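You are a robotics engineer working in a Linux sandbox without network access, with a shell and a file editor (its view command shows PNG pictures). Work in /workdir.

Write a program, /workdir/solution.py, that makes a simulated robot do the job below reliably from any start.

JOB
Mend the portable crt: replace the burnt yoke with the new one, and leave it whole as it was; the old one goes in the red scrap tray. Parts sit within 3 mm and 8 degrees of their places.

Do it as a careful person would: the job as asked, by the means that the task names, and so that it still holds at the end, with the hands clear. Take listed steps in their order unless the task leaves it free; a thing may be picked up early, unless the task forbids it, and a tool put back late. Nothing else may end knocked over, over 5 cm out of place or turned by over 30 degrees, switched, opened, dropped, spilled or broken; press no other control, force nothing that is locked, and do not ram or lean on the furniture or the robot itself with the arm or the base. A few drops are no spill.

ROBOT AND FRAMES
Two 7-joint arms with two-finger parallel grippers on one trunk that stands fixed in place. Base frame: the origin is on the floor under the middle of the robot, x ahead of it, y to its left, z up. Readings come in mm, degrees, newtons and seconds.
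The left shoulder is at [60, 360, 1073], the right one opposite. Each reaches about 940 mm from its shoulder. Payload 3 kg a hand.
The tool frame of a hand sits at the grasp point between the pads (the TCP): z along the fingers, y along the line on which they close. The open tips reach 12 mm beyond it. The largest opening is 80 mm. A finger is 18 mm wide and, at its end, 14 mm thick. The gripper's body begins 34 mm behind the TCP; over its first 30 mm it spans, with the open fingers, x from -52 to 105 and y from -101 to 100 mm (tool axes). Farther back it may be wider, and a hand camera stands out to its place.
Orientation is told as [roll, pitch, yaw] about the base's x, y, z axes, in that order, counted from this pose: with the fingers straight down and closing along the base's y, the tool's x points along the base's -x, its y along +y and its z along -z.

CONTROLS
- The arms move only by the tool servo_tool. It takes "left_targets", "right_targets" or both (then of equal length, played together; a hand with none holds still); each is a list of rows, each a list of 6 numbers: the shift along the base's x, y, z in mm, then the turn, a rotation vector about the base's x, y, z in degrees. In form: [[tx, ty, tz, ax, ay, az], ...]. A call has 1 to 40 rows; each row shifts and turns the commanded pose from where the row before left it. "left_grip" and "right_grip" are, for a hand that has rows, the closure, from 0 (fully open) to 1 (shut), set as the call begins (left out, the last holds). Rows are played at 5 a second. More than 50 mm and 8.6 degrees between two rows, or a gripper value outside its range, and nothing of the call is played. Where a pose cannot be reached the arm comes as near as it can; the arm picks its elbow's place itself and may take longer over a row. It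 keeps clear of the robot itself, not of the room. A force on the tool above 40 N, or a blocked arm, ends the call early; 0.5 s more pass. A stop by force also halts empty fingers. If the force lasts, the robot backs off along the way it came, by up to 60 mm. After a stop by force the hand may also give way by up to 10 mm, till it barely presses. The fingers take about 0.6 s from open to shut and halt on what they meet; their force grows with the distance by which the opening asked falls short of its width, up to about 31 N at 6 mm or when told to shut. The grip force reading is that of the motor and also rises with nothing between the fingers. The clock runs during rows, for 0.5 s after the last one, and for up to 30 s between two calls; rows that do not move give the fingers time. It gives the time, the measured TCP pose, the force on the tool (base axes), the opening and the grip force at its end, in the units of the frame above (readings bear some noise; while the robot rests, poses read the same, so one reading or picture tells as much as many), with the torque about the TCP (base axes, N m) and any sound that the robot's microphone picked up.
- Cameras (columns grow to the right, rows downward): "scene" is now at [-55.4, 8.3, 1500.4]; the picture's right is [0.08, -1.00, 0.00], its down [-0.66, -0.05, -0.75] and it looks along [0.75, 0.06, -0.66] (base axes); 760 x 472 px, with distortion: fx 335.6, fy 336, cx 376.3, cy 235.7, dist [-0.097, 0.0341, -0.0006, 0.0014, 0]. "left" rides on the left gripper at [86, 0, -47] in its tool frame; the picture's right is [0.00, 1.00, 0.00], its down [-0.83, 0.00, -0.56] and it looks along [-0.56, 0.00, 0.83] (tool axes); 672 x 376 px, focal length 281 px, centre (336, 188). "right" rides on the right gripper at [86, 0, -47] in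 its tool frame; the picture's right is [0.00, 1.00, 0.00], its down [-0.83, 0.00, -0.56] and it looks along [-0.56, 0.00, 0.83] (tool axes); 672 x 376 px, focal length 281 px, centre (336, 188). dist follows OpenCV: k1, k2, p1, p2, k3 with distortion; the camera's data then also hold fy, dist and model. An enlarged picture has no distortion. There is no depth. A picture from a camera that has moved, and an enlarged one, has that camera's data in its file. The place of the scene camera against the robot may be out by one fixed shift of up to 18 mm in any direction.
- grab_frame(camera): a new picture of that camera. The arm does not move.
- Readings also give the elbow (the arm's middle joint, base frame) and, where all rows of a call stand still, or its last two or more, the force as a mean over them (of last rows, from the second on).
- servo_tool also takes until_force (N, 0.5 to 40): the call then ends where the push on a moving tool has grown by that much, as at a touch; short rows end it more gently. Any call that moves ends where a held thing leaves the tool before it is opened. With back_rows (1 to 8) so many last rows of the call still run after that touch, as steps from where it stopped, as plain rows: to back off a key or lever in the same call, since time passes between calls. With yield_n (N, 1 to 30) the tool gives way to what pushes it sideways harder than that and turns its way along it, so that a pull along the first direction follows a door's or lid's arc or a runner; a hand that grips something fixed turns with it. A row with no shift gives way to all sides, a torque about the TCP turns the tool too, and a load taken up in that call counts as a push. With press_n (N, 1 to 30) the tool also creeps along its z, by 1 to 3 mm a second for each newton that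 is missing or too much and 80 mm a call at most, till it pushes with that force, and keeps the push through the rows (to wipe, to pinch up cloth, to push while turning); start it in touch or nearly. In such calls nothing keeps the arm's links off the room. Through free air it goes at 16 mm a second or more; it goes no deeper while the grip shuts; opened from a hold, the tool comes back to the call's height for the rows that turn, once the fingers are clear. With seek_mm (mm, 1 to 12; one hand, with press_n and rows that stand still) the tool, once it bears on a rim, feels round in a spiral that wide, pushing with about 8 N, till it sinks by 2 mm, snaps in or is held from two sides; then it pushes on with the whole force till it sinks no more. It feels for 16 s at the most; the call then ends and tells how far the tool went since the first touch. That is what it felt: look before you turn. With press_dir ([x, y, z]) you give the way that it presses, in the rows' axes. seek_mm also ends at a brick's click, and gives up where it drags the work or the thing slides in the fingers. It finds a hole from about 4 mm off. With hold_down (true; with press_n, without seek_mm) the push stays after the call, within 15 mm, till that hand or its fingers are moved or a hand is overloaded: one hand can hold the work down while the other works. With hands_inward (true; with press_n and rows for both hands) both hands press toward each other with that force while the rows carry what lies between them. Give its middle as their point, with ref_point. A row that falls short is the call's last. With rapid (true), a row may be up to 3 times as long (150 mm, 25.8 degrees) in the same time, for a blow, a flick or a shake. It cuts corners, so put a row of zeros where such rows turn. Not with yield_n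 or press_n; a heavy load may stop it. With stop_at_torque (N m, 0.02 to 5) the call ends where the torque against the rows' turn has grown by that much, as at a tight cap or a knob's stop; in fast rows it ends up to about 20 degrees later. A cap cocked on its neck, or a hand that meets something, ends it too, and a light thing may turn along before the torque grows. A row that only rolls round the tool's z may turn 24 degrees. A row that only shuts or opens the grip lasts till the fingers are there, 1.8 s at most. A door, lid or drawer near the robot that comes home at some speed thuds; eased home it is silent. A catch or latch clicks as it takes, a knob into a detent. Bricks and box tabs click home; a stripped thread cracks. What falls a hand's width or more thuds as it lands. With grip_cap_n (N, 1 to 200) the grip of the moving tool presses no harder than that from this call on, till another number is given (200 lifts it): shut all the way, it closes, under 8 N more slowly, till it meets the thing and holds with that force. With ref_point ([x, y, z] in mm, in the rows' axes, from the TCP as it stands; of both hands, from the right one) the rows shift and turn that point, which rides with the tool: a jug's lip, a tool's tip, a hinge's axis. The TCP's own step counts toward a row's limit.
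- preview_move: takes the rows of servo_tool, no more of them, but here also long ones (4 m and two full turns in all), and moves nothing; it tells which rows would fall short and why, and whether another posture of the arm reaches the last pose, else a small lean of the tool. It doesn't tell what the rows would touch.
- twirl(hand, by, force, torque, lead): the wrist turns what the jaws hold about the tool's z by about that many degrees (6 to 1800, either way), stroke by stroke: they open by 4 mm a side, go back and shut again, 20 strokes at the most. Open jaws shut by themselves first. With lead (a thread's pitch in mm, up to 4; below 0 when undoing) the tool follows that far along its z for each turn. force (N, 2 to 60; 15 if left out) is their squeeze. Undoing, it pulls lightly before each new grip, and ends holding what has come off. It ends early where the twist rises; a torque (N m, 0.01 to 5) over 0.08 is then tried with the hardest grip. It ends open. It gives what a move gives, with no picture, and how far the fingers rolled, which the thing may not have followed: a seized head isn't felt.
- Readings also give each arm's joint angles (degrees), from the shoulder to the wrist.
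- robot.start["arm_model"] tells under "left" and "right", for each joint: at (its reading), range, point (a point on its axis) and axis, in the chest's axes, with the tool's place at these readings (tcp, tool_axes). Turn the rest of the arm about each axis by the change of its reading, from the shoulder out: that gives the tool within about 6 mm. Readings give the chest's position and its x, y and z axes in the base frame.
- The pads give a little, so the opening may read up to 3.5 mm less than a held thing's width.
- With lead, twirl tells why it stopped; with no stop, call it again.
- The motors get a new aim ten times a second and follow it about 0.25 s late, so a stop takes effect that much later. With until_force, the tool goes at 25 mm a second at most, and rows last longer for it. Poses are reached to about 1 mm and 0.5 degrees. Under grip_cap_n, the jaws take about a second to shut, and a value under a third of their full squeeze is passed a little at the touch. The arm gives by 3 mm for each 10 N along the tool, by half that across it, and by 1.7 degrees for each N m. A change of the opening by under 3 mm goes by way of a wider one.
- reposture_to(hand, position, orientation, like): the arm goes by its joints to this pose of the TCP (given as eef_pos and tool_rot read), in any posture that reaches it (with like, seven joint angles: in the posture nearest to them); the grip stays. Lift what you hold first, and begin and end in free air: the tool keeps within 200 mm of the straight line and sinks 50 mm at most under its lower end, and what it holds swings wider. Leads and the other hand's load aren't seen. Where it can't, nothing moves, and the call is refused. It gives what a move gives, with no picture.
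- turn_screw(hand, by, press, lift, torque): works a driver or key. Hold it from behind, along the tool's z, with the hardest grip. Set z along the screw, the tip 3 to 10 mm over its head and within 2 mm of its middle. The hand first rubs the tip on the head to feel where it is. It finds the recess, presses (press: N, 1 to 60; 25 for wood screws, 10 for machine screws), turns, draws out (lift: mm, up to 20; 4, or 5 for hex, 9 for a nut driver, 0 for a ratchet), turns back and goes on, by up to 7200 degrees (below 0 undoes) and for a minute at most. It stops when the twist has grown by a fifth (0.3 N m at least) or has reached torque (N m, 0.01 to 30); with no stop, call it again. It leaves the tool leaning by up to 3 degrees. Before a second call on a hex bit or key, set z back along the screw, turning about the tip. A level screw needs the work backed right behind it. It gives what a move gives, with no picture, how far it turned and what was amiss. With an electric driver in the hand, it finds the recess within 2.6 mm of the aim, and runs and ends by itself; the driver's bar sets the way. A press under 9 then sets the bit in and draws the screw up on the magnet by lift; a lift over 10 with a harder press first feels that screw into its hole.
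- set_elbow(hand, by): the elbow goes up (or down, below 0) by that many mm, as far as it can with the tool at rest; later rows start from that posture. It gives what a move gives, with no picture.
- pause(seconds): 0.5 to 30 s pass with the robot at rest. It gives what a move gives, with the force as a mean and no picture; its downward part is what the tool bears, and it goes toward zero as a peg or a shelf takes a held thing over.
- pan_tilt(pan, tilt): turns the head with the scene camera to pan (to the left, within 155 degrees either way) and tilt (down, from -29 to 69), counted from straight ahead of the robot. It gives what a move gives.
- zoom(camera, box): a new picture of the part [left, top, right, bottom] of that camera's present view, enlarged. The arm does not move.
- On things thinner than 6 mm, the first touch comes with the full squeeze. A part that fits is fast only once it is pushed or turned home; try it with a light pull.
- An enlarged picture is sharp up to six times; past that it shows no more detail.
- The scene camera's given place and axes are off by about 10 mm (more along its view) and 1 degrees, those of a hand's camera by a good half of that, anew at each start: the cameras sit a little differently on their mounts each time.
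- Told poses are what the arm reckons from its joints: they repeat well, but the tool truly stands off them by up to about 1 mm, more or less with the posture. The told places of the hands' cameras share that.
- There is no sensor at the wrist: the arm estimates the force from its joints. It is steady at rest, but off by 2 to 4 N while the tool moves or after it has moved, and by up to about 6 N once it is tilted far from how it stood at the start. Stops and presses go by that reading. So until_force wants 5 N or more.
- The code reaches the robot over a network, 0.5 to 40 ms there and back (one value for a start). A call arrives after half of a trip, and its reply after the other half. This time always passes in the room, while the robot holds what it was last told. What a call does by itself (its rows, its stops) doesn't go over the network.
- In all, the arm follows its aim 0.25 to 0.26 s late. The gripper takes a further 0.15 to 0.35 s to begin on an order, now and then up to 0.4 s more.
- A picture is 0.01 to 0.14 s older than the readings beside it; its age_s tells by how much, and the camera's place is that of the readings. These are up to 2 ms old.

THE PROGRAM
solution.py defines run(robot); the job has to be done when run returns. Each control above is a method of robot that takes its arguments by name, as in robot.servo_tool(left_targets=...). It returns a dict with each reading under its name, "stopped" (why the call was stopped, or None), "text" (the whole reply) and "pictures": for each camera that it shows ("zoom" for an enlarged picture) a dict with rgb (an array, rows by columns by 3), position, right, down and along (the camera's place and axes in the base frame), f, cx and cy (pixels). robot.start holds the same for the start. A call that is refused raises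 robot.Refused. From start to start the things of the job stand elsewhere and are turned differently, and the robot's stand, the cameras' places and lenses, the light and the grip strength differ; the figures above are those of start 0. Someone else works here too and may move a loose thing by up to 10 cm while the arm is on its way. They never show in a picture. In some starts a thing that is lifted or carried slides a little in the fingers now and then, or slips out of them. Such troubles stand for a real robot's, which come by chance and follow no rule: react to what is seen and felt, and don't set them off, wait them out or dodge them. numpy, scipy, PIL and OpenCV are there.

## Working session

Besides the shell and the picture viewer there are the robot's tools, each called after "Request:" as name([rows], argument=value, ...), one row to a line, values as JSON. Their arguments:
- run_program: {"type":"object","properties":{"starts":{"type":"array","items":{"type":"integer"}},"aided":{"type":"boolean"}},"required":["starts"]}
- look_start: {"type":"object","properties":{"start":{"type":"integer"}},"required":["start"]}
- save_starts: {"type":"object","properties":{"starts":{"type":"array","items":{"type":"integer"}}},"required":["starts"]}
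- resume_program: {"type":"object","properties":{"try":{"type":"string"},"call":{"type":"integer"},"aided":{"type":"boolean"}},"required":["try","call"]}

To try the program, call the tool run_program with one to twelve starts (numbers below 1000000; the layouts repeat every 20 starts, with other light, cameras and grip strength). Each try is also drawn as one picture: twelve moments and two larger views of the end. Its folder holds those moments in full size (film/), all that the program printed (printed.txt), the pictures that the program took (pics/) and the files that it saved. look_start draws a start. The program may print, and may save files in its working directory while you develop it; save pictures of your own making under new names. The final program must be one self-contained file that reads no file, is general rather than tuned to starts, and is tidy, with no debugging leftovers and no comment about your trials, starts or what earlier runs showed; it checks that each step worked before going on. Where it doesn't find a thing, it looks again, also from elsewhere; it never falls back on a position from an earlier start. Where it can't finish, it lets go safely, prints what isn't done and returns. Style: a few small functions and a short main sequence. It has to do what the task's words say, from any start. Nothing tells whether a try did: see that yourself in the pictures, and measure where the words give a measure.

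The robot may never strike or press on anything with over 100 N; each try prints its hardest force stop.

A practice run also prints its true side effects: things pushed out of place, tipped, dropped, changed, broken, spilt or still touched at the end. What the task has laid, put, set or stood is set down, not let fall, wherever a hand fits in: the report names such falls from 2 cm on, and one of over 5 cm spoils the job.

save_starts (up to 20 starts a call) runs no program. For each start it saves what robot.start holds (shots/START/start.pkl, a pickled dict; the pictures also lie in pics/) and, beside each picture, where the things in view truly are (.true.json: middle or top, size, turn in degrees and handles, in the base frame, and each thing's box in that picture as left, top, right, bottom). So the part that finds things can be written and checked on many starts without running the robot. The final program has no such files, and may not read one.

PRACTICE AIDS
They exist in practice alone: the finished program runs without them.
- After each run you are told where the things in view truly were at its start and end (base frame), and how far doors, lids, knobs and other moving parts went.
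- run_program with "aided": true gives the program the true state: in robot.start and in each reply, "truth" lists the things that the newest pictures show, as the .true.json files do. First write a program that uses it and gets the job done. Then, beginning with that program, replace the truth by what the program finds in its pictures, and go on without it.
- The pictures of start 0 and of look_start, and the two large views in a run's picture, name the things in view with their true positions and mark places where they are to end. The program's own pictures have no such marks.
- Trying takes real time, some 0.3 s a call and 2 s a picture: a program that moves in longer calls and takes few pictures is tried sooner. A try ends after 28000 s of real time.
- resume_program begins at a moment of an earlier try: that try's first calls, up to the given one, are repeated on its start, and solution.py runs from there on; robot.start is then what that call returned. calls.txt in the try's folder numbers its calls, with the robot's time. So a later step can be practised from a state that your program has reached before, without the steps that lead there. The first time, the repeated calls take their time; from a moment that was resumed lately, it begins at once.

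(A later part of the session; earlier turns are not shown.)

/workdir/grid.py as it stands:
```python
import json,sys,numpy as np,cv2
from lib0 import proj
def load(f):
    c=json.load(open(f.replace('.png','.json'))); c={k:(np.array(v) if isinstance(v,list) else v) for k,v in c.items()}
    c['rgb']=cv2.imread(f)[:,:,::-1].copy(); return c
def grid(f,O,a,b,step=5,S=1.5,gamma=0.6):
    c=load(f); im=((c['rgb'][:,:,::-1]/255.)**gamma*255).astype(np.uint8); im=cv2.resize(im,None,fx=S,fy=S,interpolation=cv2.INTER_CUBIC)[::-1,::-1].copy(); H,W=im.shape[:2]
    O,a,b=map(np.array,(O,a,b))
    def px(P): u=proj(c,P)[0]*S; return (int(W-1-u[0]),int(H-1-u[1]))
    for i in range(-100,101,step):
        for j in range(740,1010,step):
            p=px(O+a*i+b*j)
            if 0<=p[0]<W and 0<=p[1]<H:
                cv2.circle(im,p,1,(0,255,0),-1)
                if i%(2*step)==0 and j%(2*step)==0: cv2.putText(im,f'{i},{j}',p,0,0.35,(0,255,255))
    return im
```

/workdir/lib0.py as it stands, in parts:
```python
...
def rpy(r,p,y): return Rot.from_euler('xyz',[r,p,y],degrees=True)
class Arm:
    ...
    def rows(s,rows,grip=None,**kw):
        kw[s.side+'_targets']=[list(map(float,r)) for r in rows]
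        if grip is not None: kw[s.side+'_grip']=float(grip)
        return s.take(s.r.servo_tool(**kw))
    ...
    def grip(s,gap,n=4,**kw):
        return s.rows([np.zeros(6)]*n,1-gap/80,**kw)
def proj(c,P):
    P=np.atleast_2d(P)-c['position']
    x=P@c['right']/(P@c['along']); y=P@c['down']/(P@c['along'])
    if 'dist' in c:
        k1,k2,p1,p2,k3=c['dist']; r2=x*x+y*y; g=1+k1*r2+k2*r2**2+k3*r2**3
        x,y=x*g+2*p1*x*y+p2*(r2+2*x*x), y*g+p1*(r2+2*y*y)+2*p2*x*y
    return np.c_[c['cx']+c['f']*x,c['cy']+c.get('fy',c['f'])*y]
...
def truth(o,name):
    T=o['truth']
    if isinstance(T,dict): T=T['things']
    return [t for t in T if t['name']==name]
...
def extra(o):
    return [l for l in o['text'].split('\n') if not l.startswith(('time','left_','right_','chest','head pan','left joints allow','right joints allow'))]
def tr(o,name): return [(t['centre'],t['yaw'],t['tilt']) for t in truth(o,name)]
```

View /workdir/tmp/a.png

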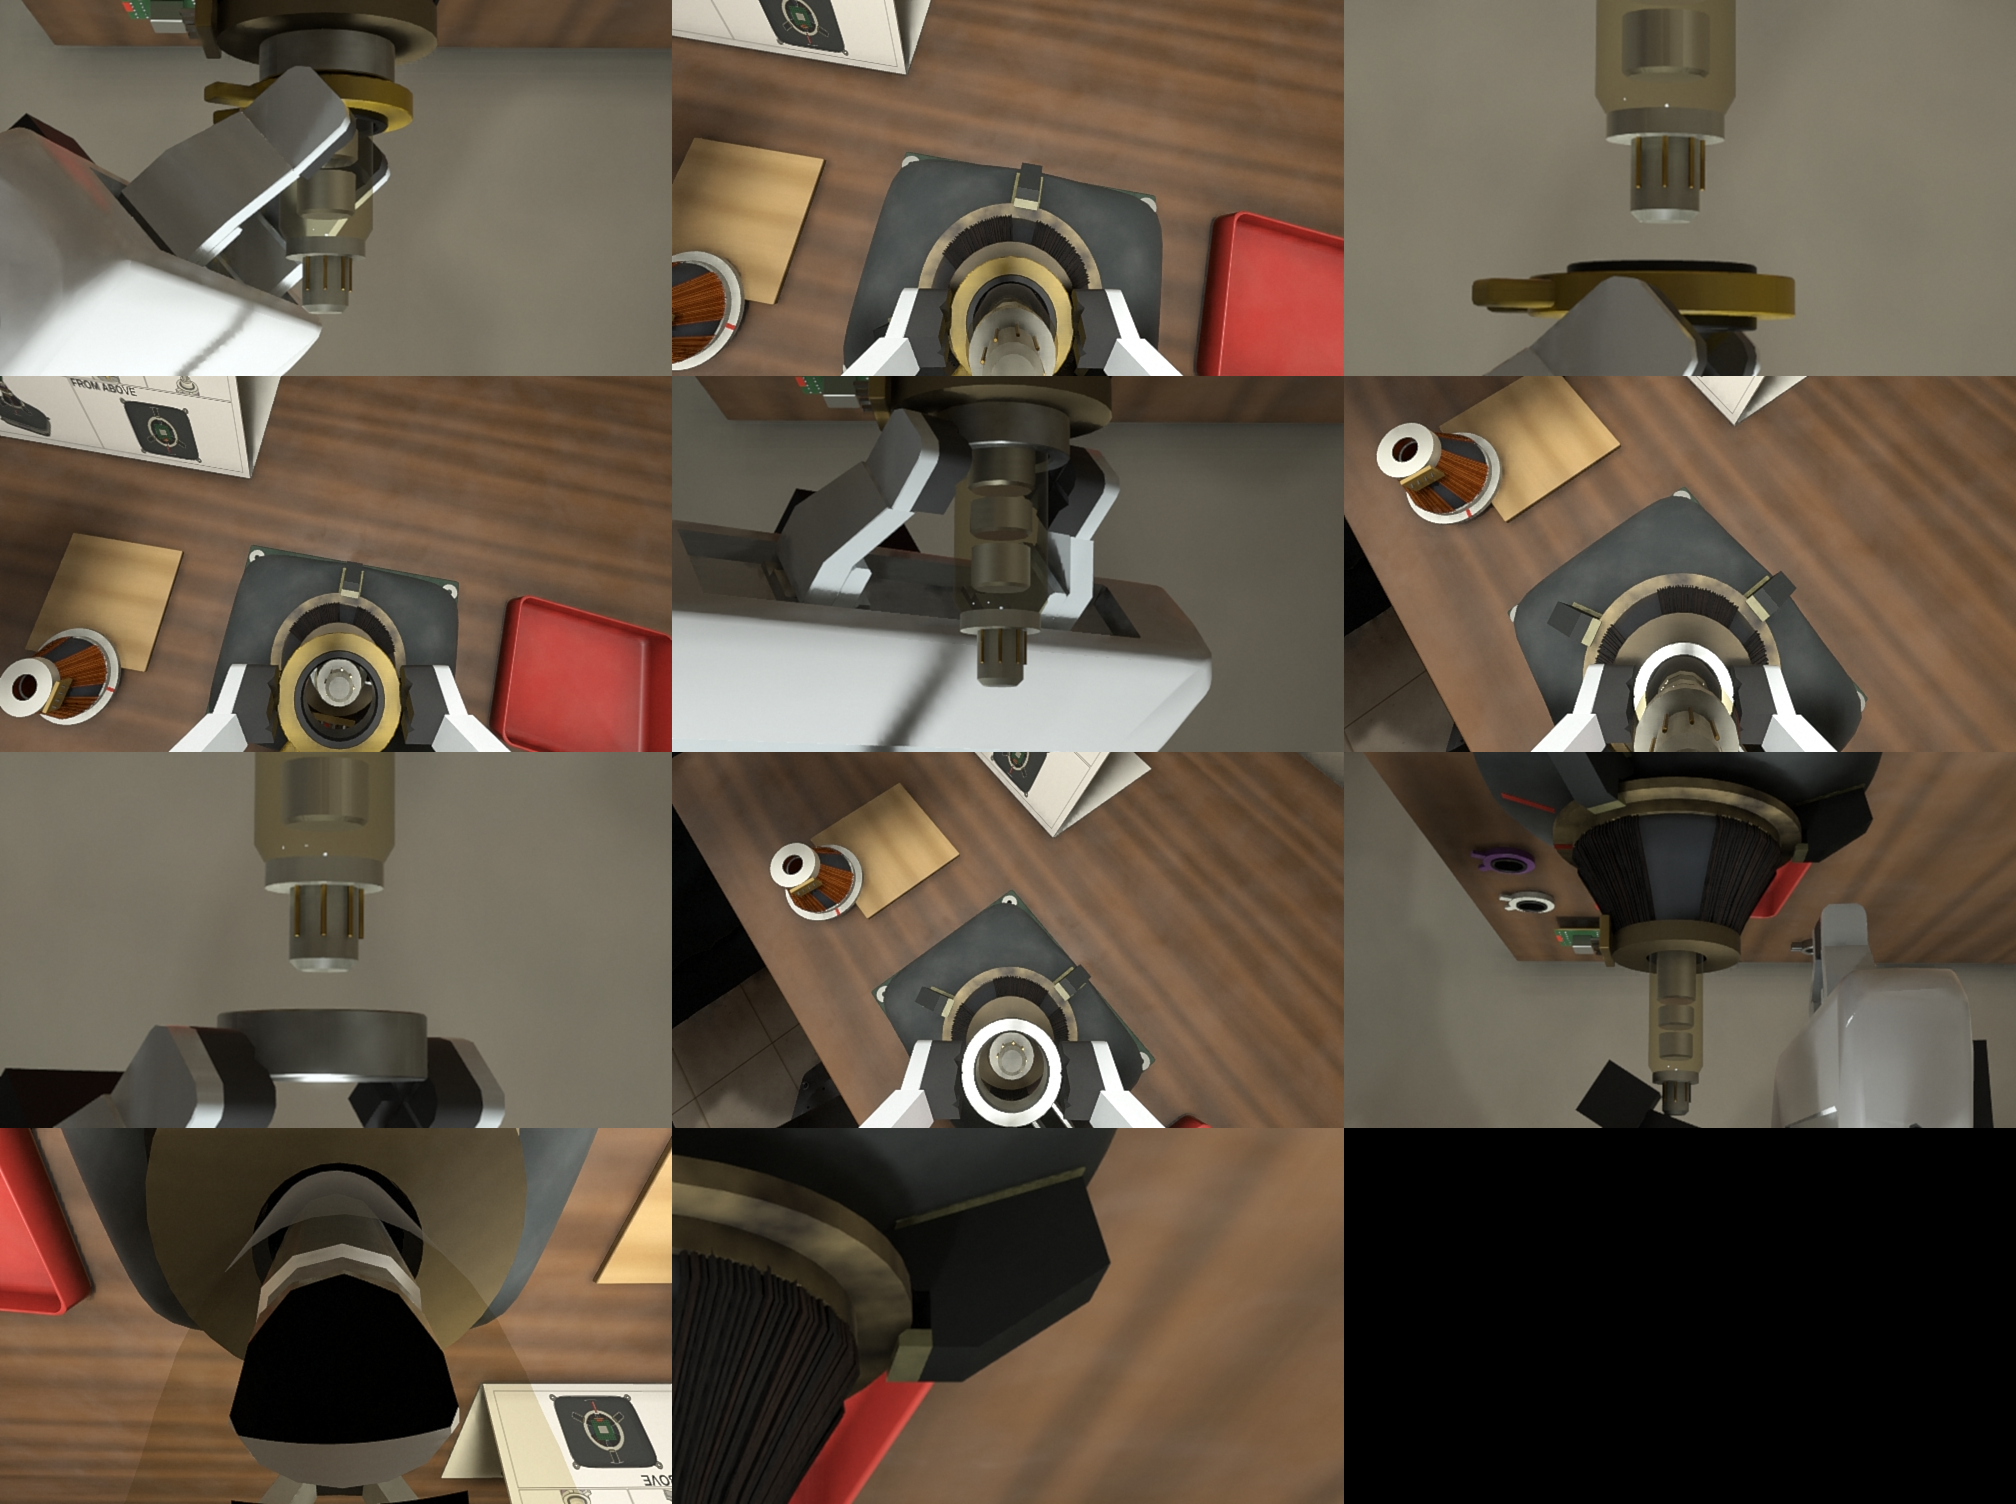

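```bash
cd /workdir
python3 -c "
from grid import *
import pickle
ims=[]
for i in [1,2,6,11,13,17]:
    d=pickle.load(open(f'shots/{i}/start.pkl','rb')); c=d['pictures']['scene']
    C=[t for t in json.load(open(f'shots/{i}/pics/000_scene.true.json'))['things'] if t['name']=='burnt yoke'][0]['centre']
    X,Y=np.meshgrid(np.arange(600,-400,-2.5),np.arange(900,-900,-2.5),indexing='ij')
    uv=proj(c,np.c_[X.ravel()+C[0],Y.ravel()+C[1],np.full(X.size,740)]).reshape(*X.shape,2).astype(np.float32)
    im=cv2.remap(c['rgb'][:,:,::-1],uv,None,cv2.INTER_LINEAR); im[::40,::4]=255; im[::4,::40]=255
    ims.append(im)
cv2.imwrite('tmp/a.png',np.vstack([np.hstack(ims[i:i+2]) for i in (0,2,4)]))
"
```

```text
(no output)
```

View /workdir/tmp/a.png

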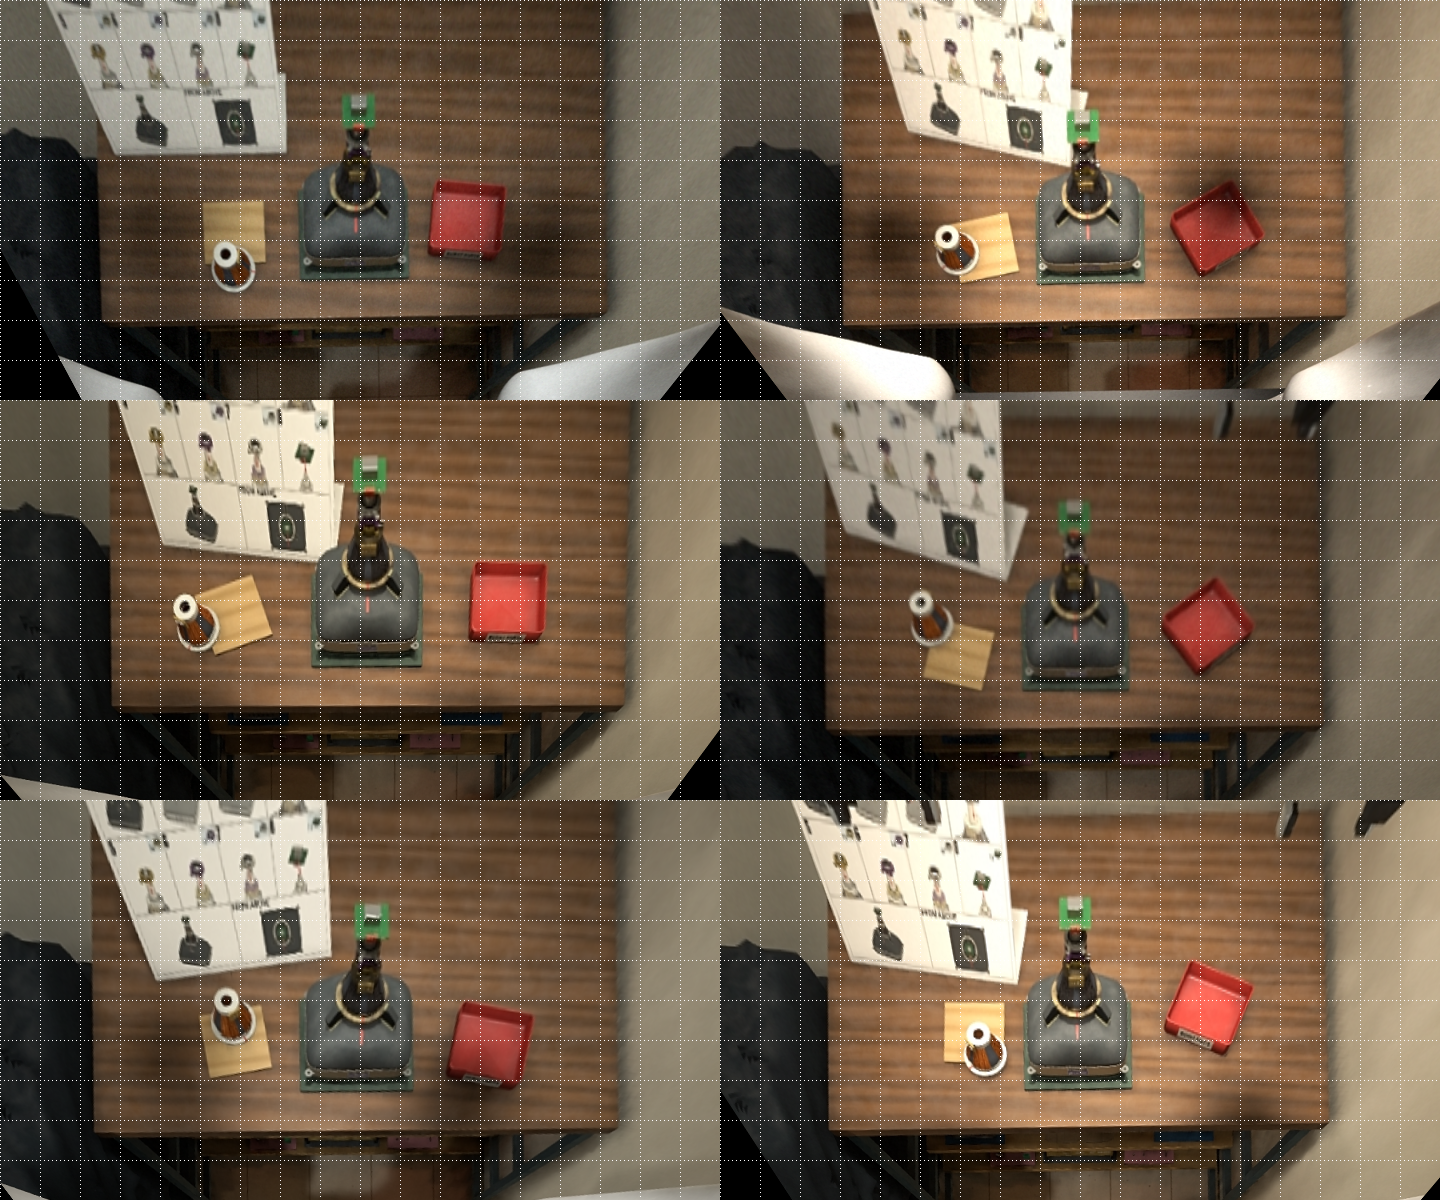

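```bash
cd /workdir
cat lib0.py > solution.py; cat >> solution.py <<'EOF'
def U(a): return np.array([np.cos(np.radians(a)),np.sin(np.radians(a)),0])
Z=np.array([0,0,1.])
def run(robot):
    L=Arm(robot,'left'); R=Arm(robot,'right')
    C=np.array(truth(robot.start,'burnt yoke')[0]['centre']); C[2]=0
    TR=np.array(truth(robot.start,'scrap')[0]['top']); TR[2]=0
    L.yaw=R.yaw=L.tilt=R.tilt=0
    def say(A,tag,name=None):
        o=A.o; print(tag,A.side[0],'t',o['time'],'err',(A.p-A.cp).round(1),'gap',A.gap,'F',A.f,'q',np.round(o[A.side+'_joint angles']).astype(int),'elb',np.round(o[A.side+'_elbow']).astype(int),tr(o,name) if name else '',extra(o))
    def mv(A,p,yaw=None,tilt=None,step=45,grip=None):
        yaw=A.yaw if yaw is None else yaw; tilt=A.tilt if tilt is None else tilt
        n=int(np.ceil(max(1,np.linalg.norm(p-A.cp)/step,np.hypot(yaw-A.yaw,tilt-A.tilt)/8)))
        rs=[rpy(0,A.tilt+(tilt-A.tilt)*i/n,A.yaw+(yaw-A.yaw)*i/n) for i in range(n+1)]
        o=A.rows([np.r_[(p-A.cp)/n,(rs[i+1]*rs[i].inv()).as_rotvec(degrees=True)] for i in range(n)],grip)
        A.cp=np.array(p,float); A.cr=rs[-1]; A.yaw=yaw; A.tilt=tilt
        if extra(o): say(A,'   !')
        if o['stopped'] or np.linalg.norm(A.cp-A.p)>12 or (A.cr*A.rot.inv()).magnitude()>.07: say(A,'SHORT'); raise RuntimeError
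    def tp(P,yaw,z): return P*[1,1,0]+2.9*U(yaw)+Z*(z+14.7)
    def where(name):
        t=truth(L.o,name) or truth(robot.grab_frame(camera='left'),name) or truth(robot.grab_frame(camera='scene'),name)
        t=t[0]; m=t['yaw']-90; p=np.array(t['centre'])
        if 'ring' in name: p=p-4*U(m)
        if 'clamp' in name: p=p-5.5*U(m+90)
        return p,m
    parts=[('socket board',180,984,20,(-130,570)),('white magnet ring',168,943,1,(-40,570)),('purple magnet ring',168,933,1,(-140,480)),('yellow magnet ring',168,923,1,(-150,390)),('neck clamp',128,913,1,(-160,300))]
    mv(R,np.array([450,-380,1150]))
    mv(L,C+[-50,250,1100],-120,48)
    for name,yaw,z,h,park in parts:
        yaw-=360; P=C+np.r_[park,0]
        mv(L,tp(C,yaw,1020),yaw,48,grip=.2); mv(L,tp(C,yaw,z),step=12); L.grip(0); say(L,name,name)
        mv(L,tp(C,yaw,z+8),step=1.5); mv(L,tp(C,yaw,1020),step=15)
        mv(L,tp(P,-140,1020),-140); mv(L,tp(P,-140,750+h)); mv(L,tp(P,-140,740+h),step=3); L.grip(60); say(L,'  parked',name); mv(L,tp(P,-140,1020))
    def wedges(d):
        for az in (120,0,-120):
            A=L if az==120 or (az==0 and C[1]>=0) else R
            yaw=az-180 if A is L else az+180
            s=U(az)*.951-Z*.309; home=C+U(az)*68+Z*868
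            a,b=(home,home+9*s) if d else (home+9*s,home)
            mv(A,C+U(az)*76+Z*1020,yaw,0,grip=.55); mv(A,C+U(az)*76+Z*890,step=20); mv(A,a,step=6); A.grip(0); say(A,'wedge %d'%az,'yoke wedge')
            for k in (1,2,3): mv(A,a+(b-a)*k/3,step=1); say(A,'   ')
            A.grip(36); say(A,'   ','yoke wedge'); mv(A,C+U(az)*76+Z*890,step=10); mv(A,C+U(az)*76+Z*1020)
            mv(A,C+[-100,300 if A is L else -300,1100],-90 if A is L else 90)
    wedges(True)
    mv(R,tp(C,195,1020),195,48,grip=0); mv(R,tp(C,195,904),step=12); R.grip(0); say(R,'yoke','burnt yoke'); robot.grab_frame(camera='right')
    for k in range(1,5): mv(R,tp(C,195,904+2*k)); say(R,'   ','burnt yoke')
    mv(R,tp(C,195,1045),step=15); say(R,'   ','burnt yoke'); robot.grab_frame(camera='right'); mv(R,tp(TR,140,1045),140); mv(R,tp(TR,140,800)); mv(R,tp(TR,140,791),step=3); R.grip(80); say(R,'  tray','burnt yoke'); mv(R,tp(TR,140,1100)); mv(R,np.array([450,-380,1150]),60,0)
    N,m=where('new yoke'); mv(L,N*[1,1,0]+Z*950,grip=0); N,m=where('new yoke'); print('new',N,m)
    y0=(m+230)%360-230; y1=-150
    if y0>20: y0-=180; y1=30
    elif y0<-160: y0+=180; y1=30
    mv(L,N*[1,1,0]+Z*850,y0); mv(L,N+Z*31,step=8); L.grip(0); say(L,'new','new yoke'); mv(L,N+Z*120); P=C+[50,480,0]; mv(L,P+Z*890,y1); mv(L,P+Z*805); mv(L,P+Z*798,step=2); L.grip(80); say(L,'staged','new yoke'); mv(L,P+Z*900)
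    N,m=where('new yoke'); y=(m+300)%360-300-15
    mv(L,tp(N,y,900),y,48); mv(L,tp(N,y,787),step=12); L.grip(0); say(L,'new','new yoke'); mv(L,tp(N,y,1045)); mv(L,tp(C,-195,1045),-195); say(L,'over','new yoke'); robot.grab_frame(camera='left')
    mv(L,tp(C,-195,912),step=8)
    for k in (908,905,903,901): mv(L,tp(C,-195,k),step=1.5); say(L,'   ','new yoke')
    L.grip(80); say(L,'   ','new yoke'); mv(L,tp(C,-195,1020),step=15)
    wedges(False)
    mv(L,C+[-50,250,1100],-120,48)
    for name,yaw,z,h,park in parts[::-1]:
        yaw-=360; P=C+np.r_[park,0]
        mv(L,tp(P,-140,1020),-140,grip=.2); mv(L,tp(P,-140,800)); P,m=where(name); y=(m+yaw-180+320)%360-320; print('at',P-C,y)
        mv(L,tp(P,y,770),y); mv(L,tp(P,y,740.5+h),step=5); L.grip(0); say(L,name,name); mv(L,tp(P,y,1020)); mv(L,tp(C,yaw,1020),yaw); say(L,'  over',name)
        mv(L,tp(C,yaw,z+3),step=6)
        for k in ((1,-1,-3) if 'ring' not in name else (0,)): mv(L,tp(C,yaw,z+k),step=1); say(L,'   ',name)
        L.grip(64); mv(L,tp(C,yaw,1020),step=15); say(L,'  done',name)
EOF
cp solution.py aided1.py
```

```text
(no output)
```

Request:
run_program(starts=[14], aided=true)

```text
start 14: the program crashed; ended at 326 s after 175 calls; force stops 1, the hardest at 40 N; side effects: none; picture: runs/007_start14/film.png
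truly, at the start (base frame, mm): new yoke middle [700.0, 283.0, 773.0], turned 33.0 degrees; yoke wedge middle [657.0, -6.0, 853.0], turned -120.0 degrees; yoke wedge middle [755.0, 50.0, 853.0], turned 0.0 degrees; yoke wedge middle [657.0, 106.0, 853.0], turned 120.0 degrees; yellow magnet ring middle [686.0, 50.0, 927.0], turned -90.0 degrees; purple magnet ring middle [686.0, 50.0, 937.0], turned -90.0 degrees; white magnet ring middle [686.0, 50.0, 947.0], turned -90.0 degrees; neck clamp middle [690.0, 44.0, 917.0], turned -90.0 degrees; socket board middle [690.0, 50.0, 979.0], turned -90.0 degrees; burnt yoke middle [690.0, 50.0, 884.0], turned -90.0 degrees; scrap top [729.0, -234.0, 744.0], turned -102.0 degrees
truly, at the end (base frame, mm): new yoke middle [690.0, 50.0, 884.0], turned -90.0 degrees; yoke wedge middle [656.0, -8.0, 852.0], turned -120.0 degrees; yoke wedge middle [757.0, 49.0, 853.0], turned -1.0 degrees; yoke wedge middle [658.0, 107.0, 853.0], turned 121.0 degrees; purple magnet ring middle [547.0, 525.0, 745.0], turned -38.0 degrees; white magnet ring middle [648.0, 615.0, 745.0], turned -38.0 degrees; neck clamp middle [690.0, 44.0, 917.0], turned -90.0 degrees; socket board middle [561.0, 619.0, 754.0], turned -50.0 degrees; burnt yoke middle [729.0, -233.0, 771.0], turned -145.0 degrees; scrap top [729.0, -234.0, 744.0], turned -102.0 degrees; yoke board middle [690.0, 310.0, 743.0], turned -104.0 degrees; red scrap tray middle [729.0, -234.0, 756.0], turned -102.0 degrees; tube mat middle [690.0, 50.0, 744.0], turned -90.0 degrees; portable tube middle [690.0, 50.0, 862.0], turned -90.0 degrees
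.0, 745.0], -2.0, 0)] []
  over l t 307.5 err [-0.2  0.1 -0.8] gap 31.6 F [-0.5  1.1  0.3] q [ 136  -56 -106  112  -71   18 -168] elb [ 311  495 1234] [([690.0, 44.0, 1024.0], -90.0, 0)] []
    l t 312.6 err [-0.2  0.  -0.6] gap 31.6 F [-1.   0.6  3.9] q [ 145  -58 -121  108  -85    7 -156] elb [ 339  471 1202] [([690.0, 44.0, 918.0], -90.0, 0)] []
   ! l t 313.5 err [-0.3  0.7  0.5] gap 31.6 F [-2.1  2.5  5.6] q [ 145  -58 -121  108  -86    7 -156] elb [ 339  471 1201]  ['heard: snap']
    l t 313.5 err [-0.3  0.7  0.5] gap 31.6 F [-2.1  2.5  5.6] q [ 145  -58 -121  108  -86    7 -156] elb [ 339  471 1201] [([690.0, 44.0, 917.0], -90.0, 0)] ['heard: snap']
    l t 314.5 err [-0.3  0.7  2.5] gap 31.6 F [-2.1  2.6 10.6] q [ 145  -58 -122  108  -86    7 -156] elb [ 339  470 1201] [([690.0, 44.0, 917.0], -90.0, 0)] []
  done l t 318.8 err [-0.4 -0.6 -0.9] gap 63.6 F [-1.1  2.1  1.2] q [ 136  -56 -106  112  -72   18 -167] elb [ 311  495 1233] [([690.0, 44.0, 917.0], -90.0, 0)] []
at [-148.70569425  389.27660818  745.        ] -137.0
   ! l t 326.1 err [ 0.1  0.4 -0.9] gap 63.6 F [-0.8 -0.6 -0.4] q [  39   39  -39  133 -135   21    9] elb [ 285  246 1280]  ['stops so far: 1, the hardest at 40 N', 'stopped in row 6 (left hand): the force on the tool passed its limit at 40 N (the readings are from after the stop); the commanded pose is now the measured one']
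SHORT l t 326.1 err [ 0.1  0.4 -0.9] gap 63.6 F [-0.8 -0.6 -0.4] q [  39   39  -39  133 -135   21    9] elb [ 285  246 1280]  ['stops so far: 1, the hardest at 40 N', 'stopped in row 6 (left hand): the force on the tool passed its limit at 40 N (the readings are from after the stop); the commanded pose is now the measured one']
Traceback (most recent call last):
  File "solution.py", line 117, in run
    mv(L,tp(P,y,770),y); mv(L,tp(P,y,740.5+h),step=5); L.grip(0); say(L,name,name); mv(L,tp(P,y,1020)); mv(L,tp(C,yaw,1020),yaw); say(L,'  over',name)
                         ~~^^^^^^^^^^^^^^^^^^^^^^^^^^
  File "solution.py", line 72, in mv
    if o['stopped'] or np.linalg.norm(A.cp-A.p)>12 or (A.cr*A.rot.inv()).magnitude()>.07: say(A,'SHORT'); raise RuntimeError
                                                                                                          ^^^^^^^^^^^^^^^^^^
RuntimeError
```

```bash
cd /workdir; D=$(ls -d runs/* | tail -1); sed 's/\.0\b//g; s/  */ /g' $D/printed.txt
```

```text
socket board l t 11.1 err [ 0.2 0.1 -0.3] gap 25.4 F [-1.3 -0.8 -0.3] q [ 15 21 11 111 -84 21 -82] elb [ 238 295 1339] [([690, 50, 979], -90, 0)] []
 ! l t 12.8 err [ 0.4 0. -0.7] gap 25.4 F [-0.9 0.1 0.3] q [ 15 20 11 111 -83 21 -83] elb [ 235 296 1341] ['heard: pop']
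 parked l t 23.3 err [ 1. -0.5 -0.6] gap 60.4 F [-2. 0.8 -1.2] q [ -24 32 -3 125 -158 26 -9] elb [ 275 460 1297] [([561, 619, 754], -50, 0)] []
white magnet ring l t 34.2 err [ 1.3 -0.6 -0.6] gap 40 F [-1.5 0.4 0. ] q [ 16 26 6 108 -102 9 -74] elb [ 264 293 1319] [([686, 50, 947], -90, 0)] []
 parked l t 45.7 err [ 1.1 -0.5 -0.1] gap 60 F [-0.7 -1.2 4.2] q [ -24 43 0 107 -145 21 -22] elb [ 312 472 1247] [([648, 615, 745], -38, 0)] []
purple magnet ring l t 54.7 err [ 1.6 -0.5 -0.4] gap 40 F [-1.7 -0.2 1.6] q [ 18 28 3 107 -104 8 -71] elb [ 266 286 1315] [([686, 50, 937], -90, 0)] []
 parked l t 66.1 err [ 1.5 -1. 0. ] gap 60 F [ 0.3 -1.2 0.5] q [ -6 31 -10 132 -148 30 -6] elb [ 291 398 1300] [([547, 525, 745], -38, 0)] []
yellow magnet ring l t 76.7 err [ 1.6 -0.8 -0.1] gap 40 F [-1.2 0.4 -0.1] q [ 21 29 0 106 -106 8 -68] elb [ 268 278 1311] [([686, 49, 927], -89, 0)] []
 parked l t 88.1 err [ 2.1 -0. 5.1] gap 60.4 F [ 0.2 0. -0.2] q [ 5 28 -9 138 -135 34 -10] elb [ 281 354 1313] [([539, 436, 745], -35, 0)] []
neck clamp l t 97.1 err [ 1. -0.8 -0.2] gap 31.8 F [-1.7 1.3 1.5] q [ -7 46 28 86 -140 -19 -79] elb [ 339 355 1242] [([690, 44, 917], -90, 0)] []
 ! l t 98.9 err [ 1.5 -0.6 -0.6] gap 31.8 F [-1.4 1.6 1.1] q [ -6 45 27 86 -140 -20 -78] elb [ 337 353 1246] ['heard: pop']
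 parked l t 111 err [ 0.8 -0.9 -0.4] gap 60.2 F [-0.6 0.7 2.8] q [ 28 30 -18 138 -120 33 -9] elb [ 270 278 1309] [([535, 349, 745], -2, 0)] []
wedge 120 l t 120.9 err [ 1.7 -0.7 -0.4] gap 13.2 F [0.7 2.1 0.8] q [ 35 33 -13 105 10 44 -44] elb [ 266 238 1296] [([657, -7, 853], -120, 18), ([755, 50, 853], 0, 18), ([658, 107, 853], 119, 17)] []
 l t 122 err [ 1.3 -0.9 -0.3] gap 13.2 F [-0.8 1.7 2.6] q [ 35 32 -13 106 10 43 -44] elb [ 265 240 1297] []
 l t 123.2 err [ 1.5 -1.3 0.4] gap 13.2 F [-0.9 0. 2.3] q [ 35 32 -13 106 10 43 -44] elb [ 264 241 1298] []
 l t 124.3 err [ 1.6 -1.7 1.4] gap 13.2 F [ 0.5 -0.8 3.7] q [ 35 32 -13 107 10 42 -44] elb [ 263 242 1299] []
 l t 126.1 err [ 2. -1.2 1.5] gap 36.2 F [-1. -0.7 3.1] q [ 35 32 -13 106 10 43 -44] elb [ 264 242 1299] [([657, -6, 853], -120, 18), ([755, 50, 853], 0, 18), ([654, 114, 851], 120, 18)] []
wedge 0 l t 138.3 err [ 1.6 -0.6 -0.7] gap 13.2 F [-1.2 0.1 -0.5] q [ 28 54 -6 66 5 60 -158] elb [ 333 227 1193] [([657, -6, 853], -120, 18), ([755, 49, 854], 0, 17), ([654, 114, 851], 120, 18)] []
 l t 139.4 err [ 1.8 -1.5 -0.3] gap 13.2 F [-2.3 1.4 1.8] q [ 27 55 -6 64 5 61 -158] elb [ 335 227 1188] []
 l t 140.6 err [ 1.3 -1.4 0.7] gap 13.2 F [-0.8 0. 4.3] q [ 27 56 -6 63 5 62 -158] elb [ 336 227 1185] []
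 l t 141.8 err [ 1.9 -1.1 1.3] gap 13.2 F [-2.7 0.7 5. ] q [ 27 56 -5 62 5 62 -158] elb [ 339 227 1180] []
 l t 143.7 err [ 1.8 -0.8 1.4] gap 36.2 F [-0.3 0.5 -0.9] q [ 27 56 -6 62 5 62 -158] elb [ 338 227 1180] [([657, -6, 853], -120, 18), ([764, 49, 850], 0, 18), ([654, 114, 851], 120, 18)] []
wedge -120 r t 158.1 err [ 0.2 -0.1 0. ] gap 13.2 F [0.4 1.3 2.2] q [ 25 39 6 93 -5 48 -26] elb [ 293 -241 1268] [([656, -6, 853], -121, 17), ([764, 49, 850], 0, 18), ([654, 114, 851], 120, 18)] []
 r t 159.2 err [ 0.4 -0.2 -0.1] gap 13.2 F [-0.3 1.8 2.6] q [ 25 38 6 94 -5 48 -26] elb [ 293 -242 1269] []
 r t 160.4 err [-0.1 -0.3 0.3] gap 13.2 F [-0.7 1.6 1.3] q [ 25 38 6 94 -5 48 -27] elb [ 292 -243 1271] []
 r t 161.5 err [-0.4 0.3 0.7] gap 13.2 F [-0.3 1.7 3. ] q [ 25 38 6 95 -5 47 -27] elb [ 291 -244 1273] []
 r t 163.3 err [-0.3 0.2 0.8] gap 36.2 F [-1.1 1.2 2.7] q [ 25 38 6 95 -5 47 -27] elb [ 291 -244 1273] [([652, -13, 850], -120, 18), ([764, 49, 850], 0, 18), ([654, 114, 851], 120, 18)] []
yoke r t 175.5 err [ 0.9 -0.3 -1. ] gap 53.6 F [ 4.1 -2.8 2.4] q [ 32 37 -3 97 -92 9 -77] elb [ 280 -229 1276] [([690, 50, 885], -90, 1)] []
 r t 176.3 err [ 0.8 -0.4 -2. ] gap 53.6 F [ 3.9 -3.1 -0.1] q [ 32 37 -3 97 -92 10 -78] elb [ 279 -229 1277] [([690, 50, 885], -90, 1)] []
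 r t 177.1 err [ 0.2 -0.2 -1.3] gap 53.6 F [ 4.2 -3. -0.2] q [ 32 36 -3 97 -91 10 -78] elb [ 278 -230 1278] [([689, 50, 888], -90, 1)] []
 r t 177.8 err [ 0.5 -0.3 -1.7] gap 53.6 F [ 4.7 -2.5 -0.2] q [ 32 36 -3 97 -91 10 -78] elb [ 278 -230 1279] [([690, 50, 890], -90, 1)] []
 r t 178.6 err [ 0.6 -0.1 -0.8] gap 53.6 F [ 3.6 -3.3 -0.4] q [ 32 36 -3 97 -90 10 -79] elb [ 277 -231 1280] [([690, 50, 893], -90, 1)] []
 r t 180.9 err [ 0.2 -0.2 -0.5] gap 53.6 F [ 3.8 -2.8 -0.9] q [ 24 23 8 103 -63 16 -109] elb [ 237 -270 1332] [([689, 50, 1026], -90, 1)] []
 tray r t 187.7 err [ 0.5 -0.2 -0.9] gap 79.6 F [ 4.5 -0.1 0.7] q [ 23 42 -8 104 -83 34 -50] elb [ 315 -266 1255] [([729, -233, 771], -145, 0)] []
new [700. 283. 773.] -57
new l t 199.2 err [ 2.2 -1.2 -0.5] gap 53.8 F [-0.6 0.1 -0.6] q [ 26 41 -20 104 21 39 -63] elb [ 312 269 1260] [([701, 283, 773], 33, 0)] []
staged l t 207.5 err [ 1.5 -0.6 -0.6] gap 79.8 F [ 0.3 1. -0.1] q [ -7 48 -8 88 9 44 -169] elb [ 346 408 1223] [([743, 530, 767], -60, 0)] []
new l t 215 err [ 1. -0.5 -0.1] gap 53.6 F [-1. -1.3 1.7] q [ -12 50 -2 113 0 -30 -177] elb [ 347 422 1215] [([743, 529, 767], -60, 0)] []
over l t 220.4 err [ 1.3 -0.1 -0.5] gap 53.6 F [-0.9 0.2 -1.8] q [ 63 20 -39 121 -2 -3 -161] elb [ 181 235 1350] [([691, 50, 1025], -90, 0)] []
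 l t 226.3 err [ 1.8 -0.8 0.2] gap 53.6 F [-0.7 1. -2.1] q [ 54 35 -29 120 -3 -18 -156] elb [ 236 189 1289] [([691, 50, 889], -90, 0)] []
 l t 227.2 err [ 1.7 -0.7 -0.2] gap 53.6 F [-2.1 1.8 -0.3] q [ 54 36 -29 120 -3 -19 -155] elb [ 237 188 1287] [([691, 50, 885], -90, 0)] []
 l t 228.2 err [ 1.5 -1. 1.4] gap 53.6 F [-1.5 1.5 1.1] q [ 54 36 -29 120 -3 -19 -155] elb [ 237 188 1287] [([691, 50, 884], -90, 0)] []
 l t 229.1 err [ 1.5 -1. 3.4] gap 53.6 F [-1.2 1.3 4.5] q [ 54 36 -29 120 -3 -19 -155] elb [ 237 188 1286] [([691, 50, 884], -90, 0)] []
 l t 231.5 err [ 1.5 -1. 3.4] gap 79.6 F [-1.4 1. 0.5] q [ 54 36 -29 120 -3 -19 -155] elb [ 237 188 1286] [([691, 50, 884], -90, 0)] []
wedge 120 l t 243.2 err [ 0.7 -1.2 0.9] gap 13.2 F [-1.5 1.5 3. ] q [ 71 48 -55 104 49 55 -67] elb [ 213 130 1248] [([652, -13, 850], -120, 18), ([653, 113, 851], 121, 17)] []
 l t 244.4 err [ 1.3 -1. 1. ] gap 13.2 F [-2.4 0.8 0.5] q [ 70 49 -55 103 49 55 -66] elb [ 214 130 1246] []
 l t 245.5 err [ 0.7 -0.9 1. ] gap 13.2 F [-0.8 2.3 0.1] q [ 70 49 -55 103 49 56 -66] elb [ 214 130 1246] []
 l t 246.7 err [ 1.1 -0.2 0.7] gap 13.2 F [-0.7 0.2 0.7] q [ 70 49 -55 102 49 56 -65] elb [ 215 130 1245] []
 l t 248.4 err [ 1.1 -0.2 0.6] gap 36.2 F [-1.1 0.1 -0.4] q [ 70 49 -55 102 49 56 -65] elb [ 215 130 1245] [([652, -13, 850], -120, 18), ([658, 107, 853], 121, 18)] []
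wedge 0 l t 260.8 err [ 2. -1.2 1.2] gap 13.2 F [-0.9 0.5 5.4] q [ 43 62 -35 60 34 67 -170] elb [ 318 181 1162] [([652, -13, 850], -120, 18), ([658, 107, 853], 121, 18)] []
 l t 261.9 err [ 2.7 -0.8 1.2] gap 13.2 F [ 3.4 -0.6 2.7] q [ 44 61 -35 62 34 66 -170] elb [ 315 179 1167] []
 l t 263.1 err [ 2.3 -0.2 0.9] gap 13.2 F [1.9 0.6 4.6] q [ 45 60 -35 64 33 65 -170] elb [ 312 178 1171] []
 l t 264.2 err [ 2.7 -0.6 0.7] gap 13.2 F [2.5 0.8 5.5] q [ 45 60 -35 65 33 65 -170] elb [ 310 176 1175] []
 l t 266.4 err [ 2.6 -0.5 0.8] gap 36.2 F [-0.6 1.7 -0.3] q [ 45 60 -35 64 33 65 -170] elb [ 311 177 1174] [([652, -13, 850], -120, 18), ([658, 107, 853], 121, 18)] []
wedge -120 r t 281.9 err [ 0.1 -0.3 0.8] gap 13.2 F [-0.4 -1.8 6. ] q [ 26 38 5 95 -4 47 -28] elb [ 289 -241 1273] [([652, -14, 850], -120, 17), ([658, 107, 853], 121, 18)] []
 r t 283 err [-0.1 -1.6 0.2] gap 13.2 F [-2.8 -4. 5.2] q [ 26 38 5 94 -4 48 -28] elb [ 290 -240 1271] []
 r t 284.2 err [ 0.4 -1.8 0.4] gap 13.2 F [-3.1 -6.4 5.9] q [ 26 38 5 94 -4 48 -28] elb [ 291 -239 1270] []
 r t 285.3 err [ 0.2 -2.1 0.1] gap 13.2 F [-2.8 -6.6 5.7] q [ 26 39 5 93 -4 49 -27] elb [ 292 -238 1268] []
 r t 287.3 err [ 0.1 -2. 0.3] gap 36.2 F [-0.8 -2.1 1.1] q [ 26 39 5 93 -4 49 -27] elb [ 292 -238 1268] [([656, -8, 852], -120, 18), ([658, 107, 853], 121, 18)] []
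at [-160.49664955 299.19194723 745. ] -144
neck clamp l t 302.4 err [ 0.3 -0.8 -0.5] gap 31.8 F [-1.2 0. -0.9] q [ 131 -44 -129 144 -133 65 -34] elb [ 276 511 1265] [([536, 349, 745], -2, 0)] []
 over l t 307.5 err [-0.2 0.1 -0.8] gap 31.6 F [-0.5 1.1 0.3] q [ 136 -56 -106 112 -71 18 -168] elb [ 311 495 1234] [([690, 44, 1024], -90, 0)] []
 l t 312.6 err [-0.2 0. -0.6] gap 31.6 F [-1. 0.6 3.9] q [ 145 -58 -121 108 -85 7 -156] elb [ 339 471 1202] [([690, 44, 918], -90, 0)] []
 ! l t 313.5 err [-0.3 0.7 0.5] gap 31.6 F [-2.1 2.5 5.6] q [ 145 -58 -121 108 -86 7 -156] elb [ 339 471 1201] ['heard: snap']
 l t 313.5 err [-0.3 0.7 0.5] gap 31.6 F [-2.1 2.5 5.6] q [ 145 -58 -121 108 -86 7 -156] elb [ 339 471 1201] [([690, 44, 917], -90, 0)] ['heard: snap']
 l t 314.5 err [-0.3 0.7 2.5] gap 31.6 F [-2.1 2.6 10.6] q [ 145 -58 -122 108 -86 7 -156] elb [ 339 470 1201] [([690, 44, 917], -90, 0)] []
 done l t 318.8 err [-0.4 -0.6 -0.9] gap 63.6 F [-1.1 2.1 1.2] q [ 136 -56 -106 112 -72 18 -167] elb [ 311 495 1233] [([690, 44, 917], -90, 0)] []
at [-148.70569425 389.27660818 745. ] -137
 ! l t 326.1 err [ 0.1 0.4 -0.9] gap 63.6 F [-0.8 -0.6 -0.4] q [ 39 39 -39 133 -135 21 9] elb [ 285 246 1280] ['stops so far: 1, the hardest at 40 N', 'stopped in row 6 (left hand): the force on the tool passed its limit at 40 N (the readings are from after the stop); the commanded pose is now the measured one']
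SHORT l t 326.1 err [ 0.1 0.4 -0.9] gap 63.6 F [-0.8 -0.6 -0.4] q [ 39 39 -39 133 -135 21 9] elb [ 285 246 1280] ['stops so far: 1, the hardest at 40 N', 'stopped in row 6 (left hand): the force on the tool passed its limit at 40 N (the readings are from after the stop); the commanded pose is now the measured one']
Traceback (most recent call last):
 File "solution.py", line 117, in run
 mv(L,tp(P,y,770),y); mv(L,tp(P,y,740.5+h),step=5); L.grip(0); say(L,name,name); mv(L,tp(P,y,1020)); mv(L,tp(C,yaw,1020),yaw); say(L,' over',name)
 ~~^^^^^^^^^^^^^^^^^^^^^^^^^^
 File "solution.py", line 72, in mv
 if o['stopped'] or np.linalg.norm(A.cp-A.p)>12 or (A.cr*A.rot.inv()).magnitude()>.07: say(A,'SHORT'); raise RuntimeError
 ^^^^^^^^^^^^^^^^^^
RuntimeError
```

```bash
cd /workdir; ls runs/007_start14/film; python3 -c "
from PIL import Image
Image.open('runs/007_start14/film.png').crop((0,600,1280,1000)).resize((1920,600),Image.LANCZOS).save('tmp/a.png')"; sed -n 38,46p runs/007_start14/calls.txt
```

```text
00_0s.png
01_23s.png
02_43s.png
03_64s.png
04_85s.png
05_107s.png
06_126s.png
07_158s.png
08_186s.png
09_234s.png
10_276s.png
11_326s.png
38 83.0 s servo_tool
39 84.7 s servo_tool
40 86.1 s servo_tool
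41 88.1 s servo_tool
42 90.0 s servo_tool
43 93.0 s servo_tool
44 95.4 s servo_tool
45 97.1 s servo_tool
46 98.9 s servo_tool
```

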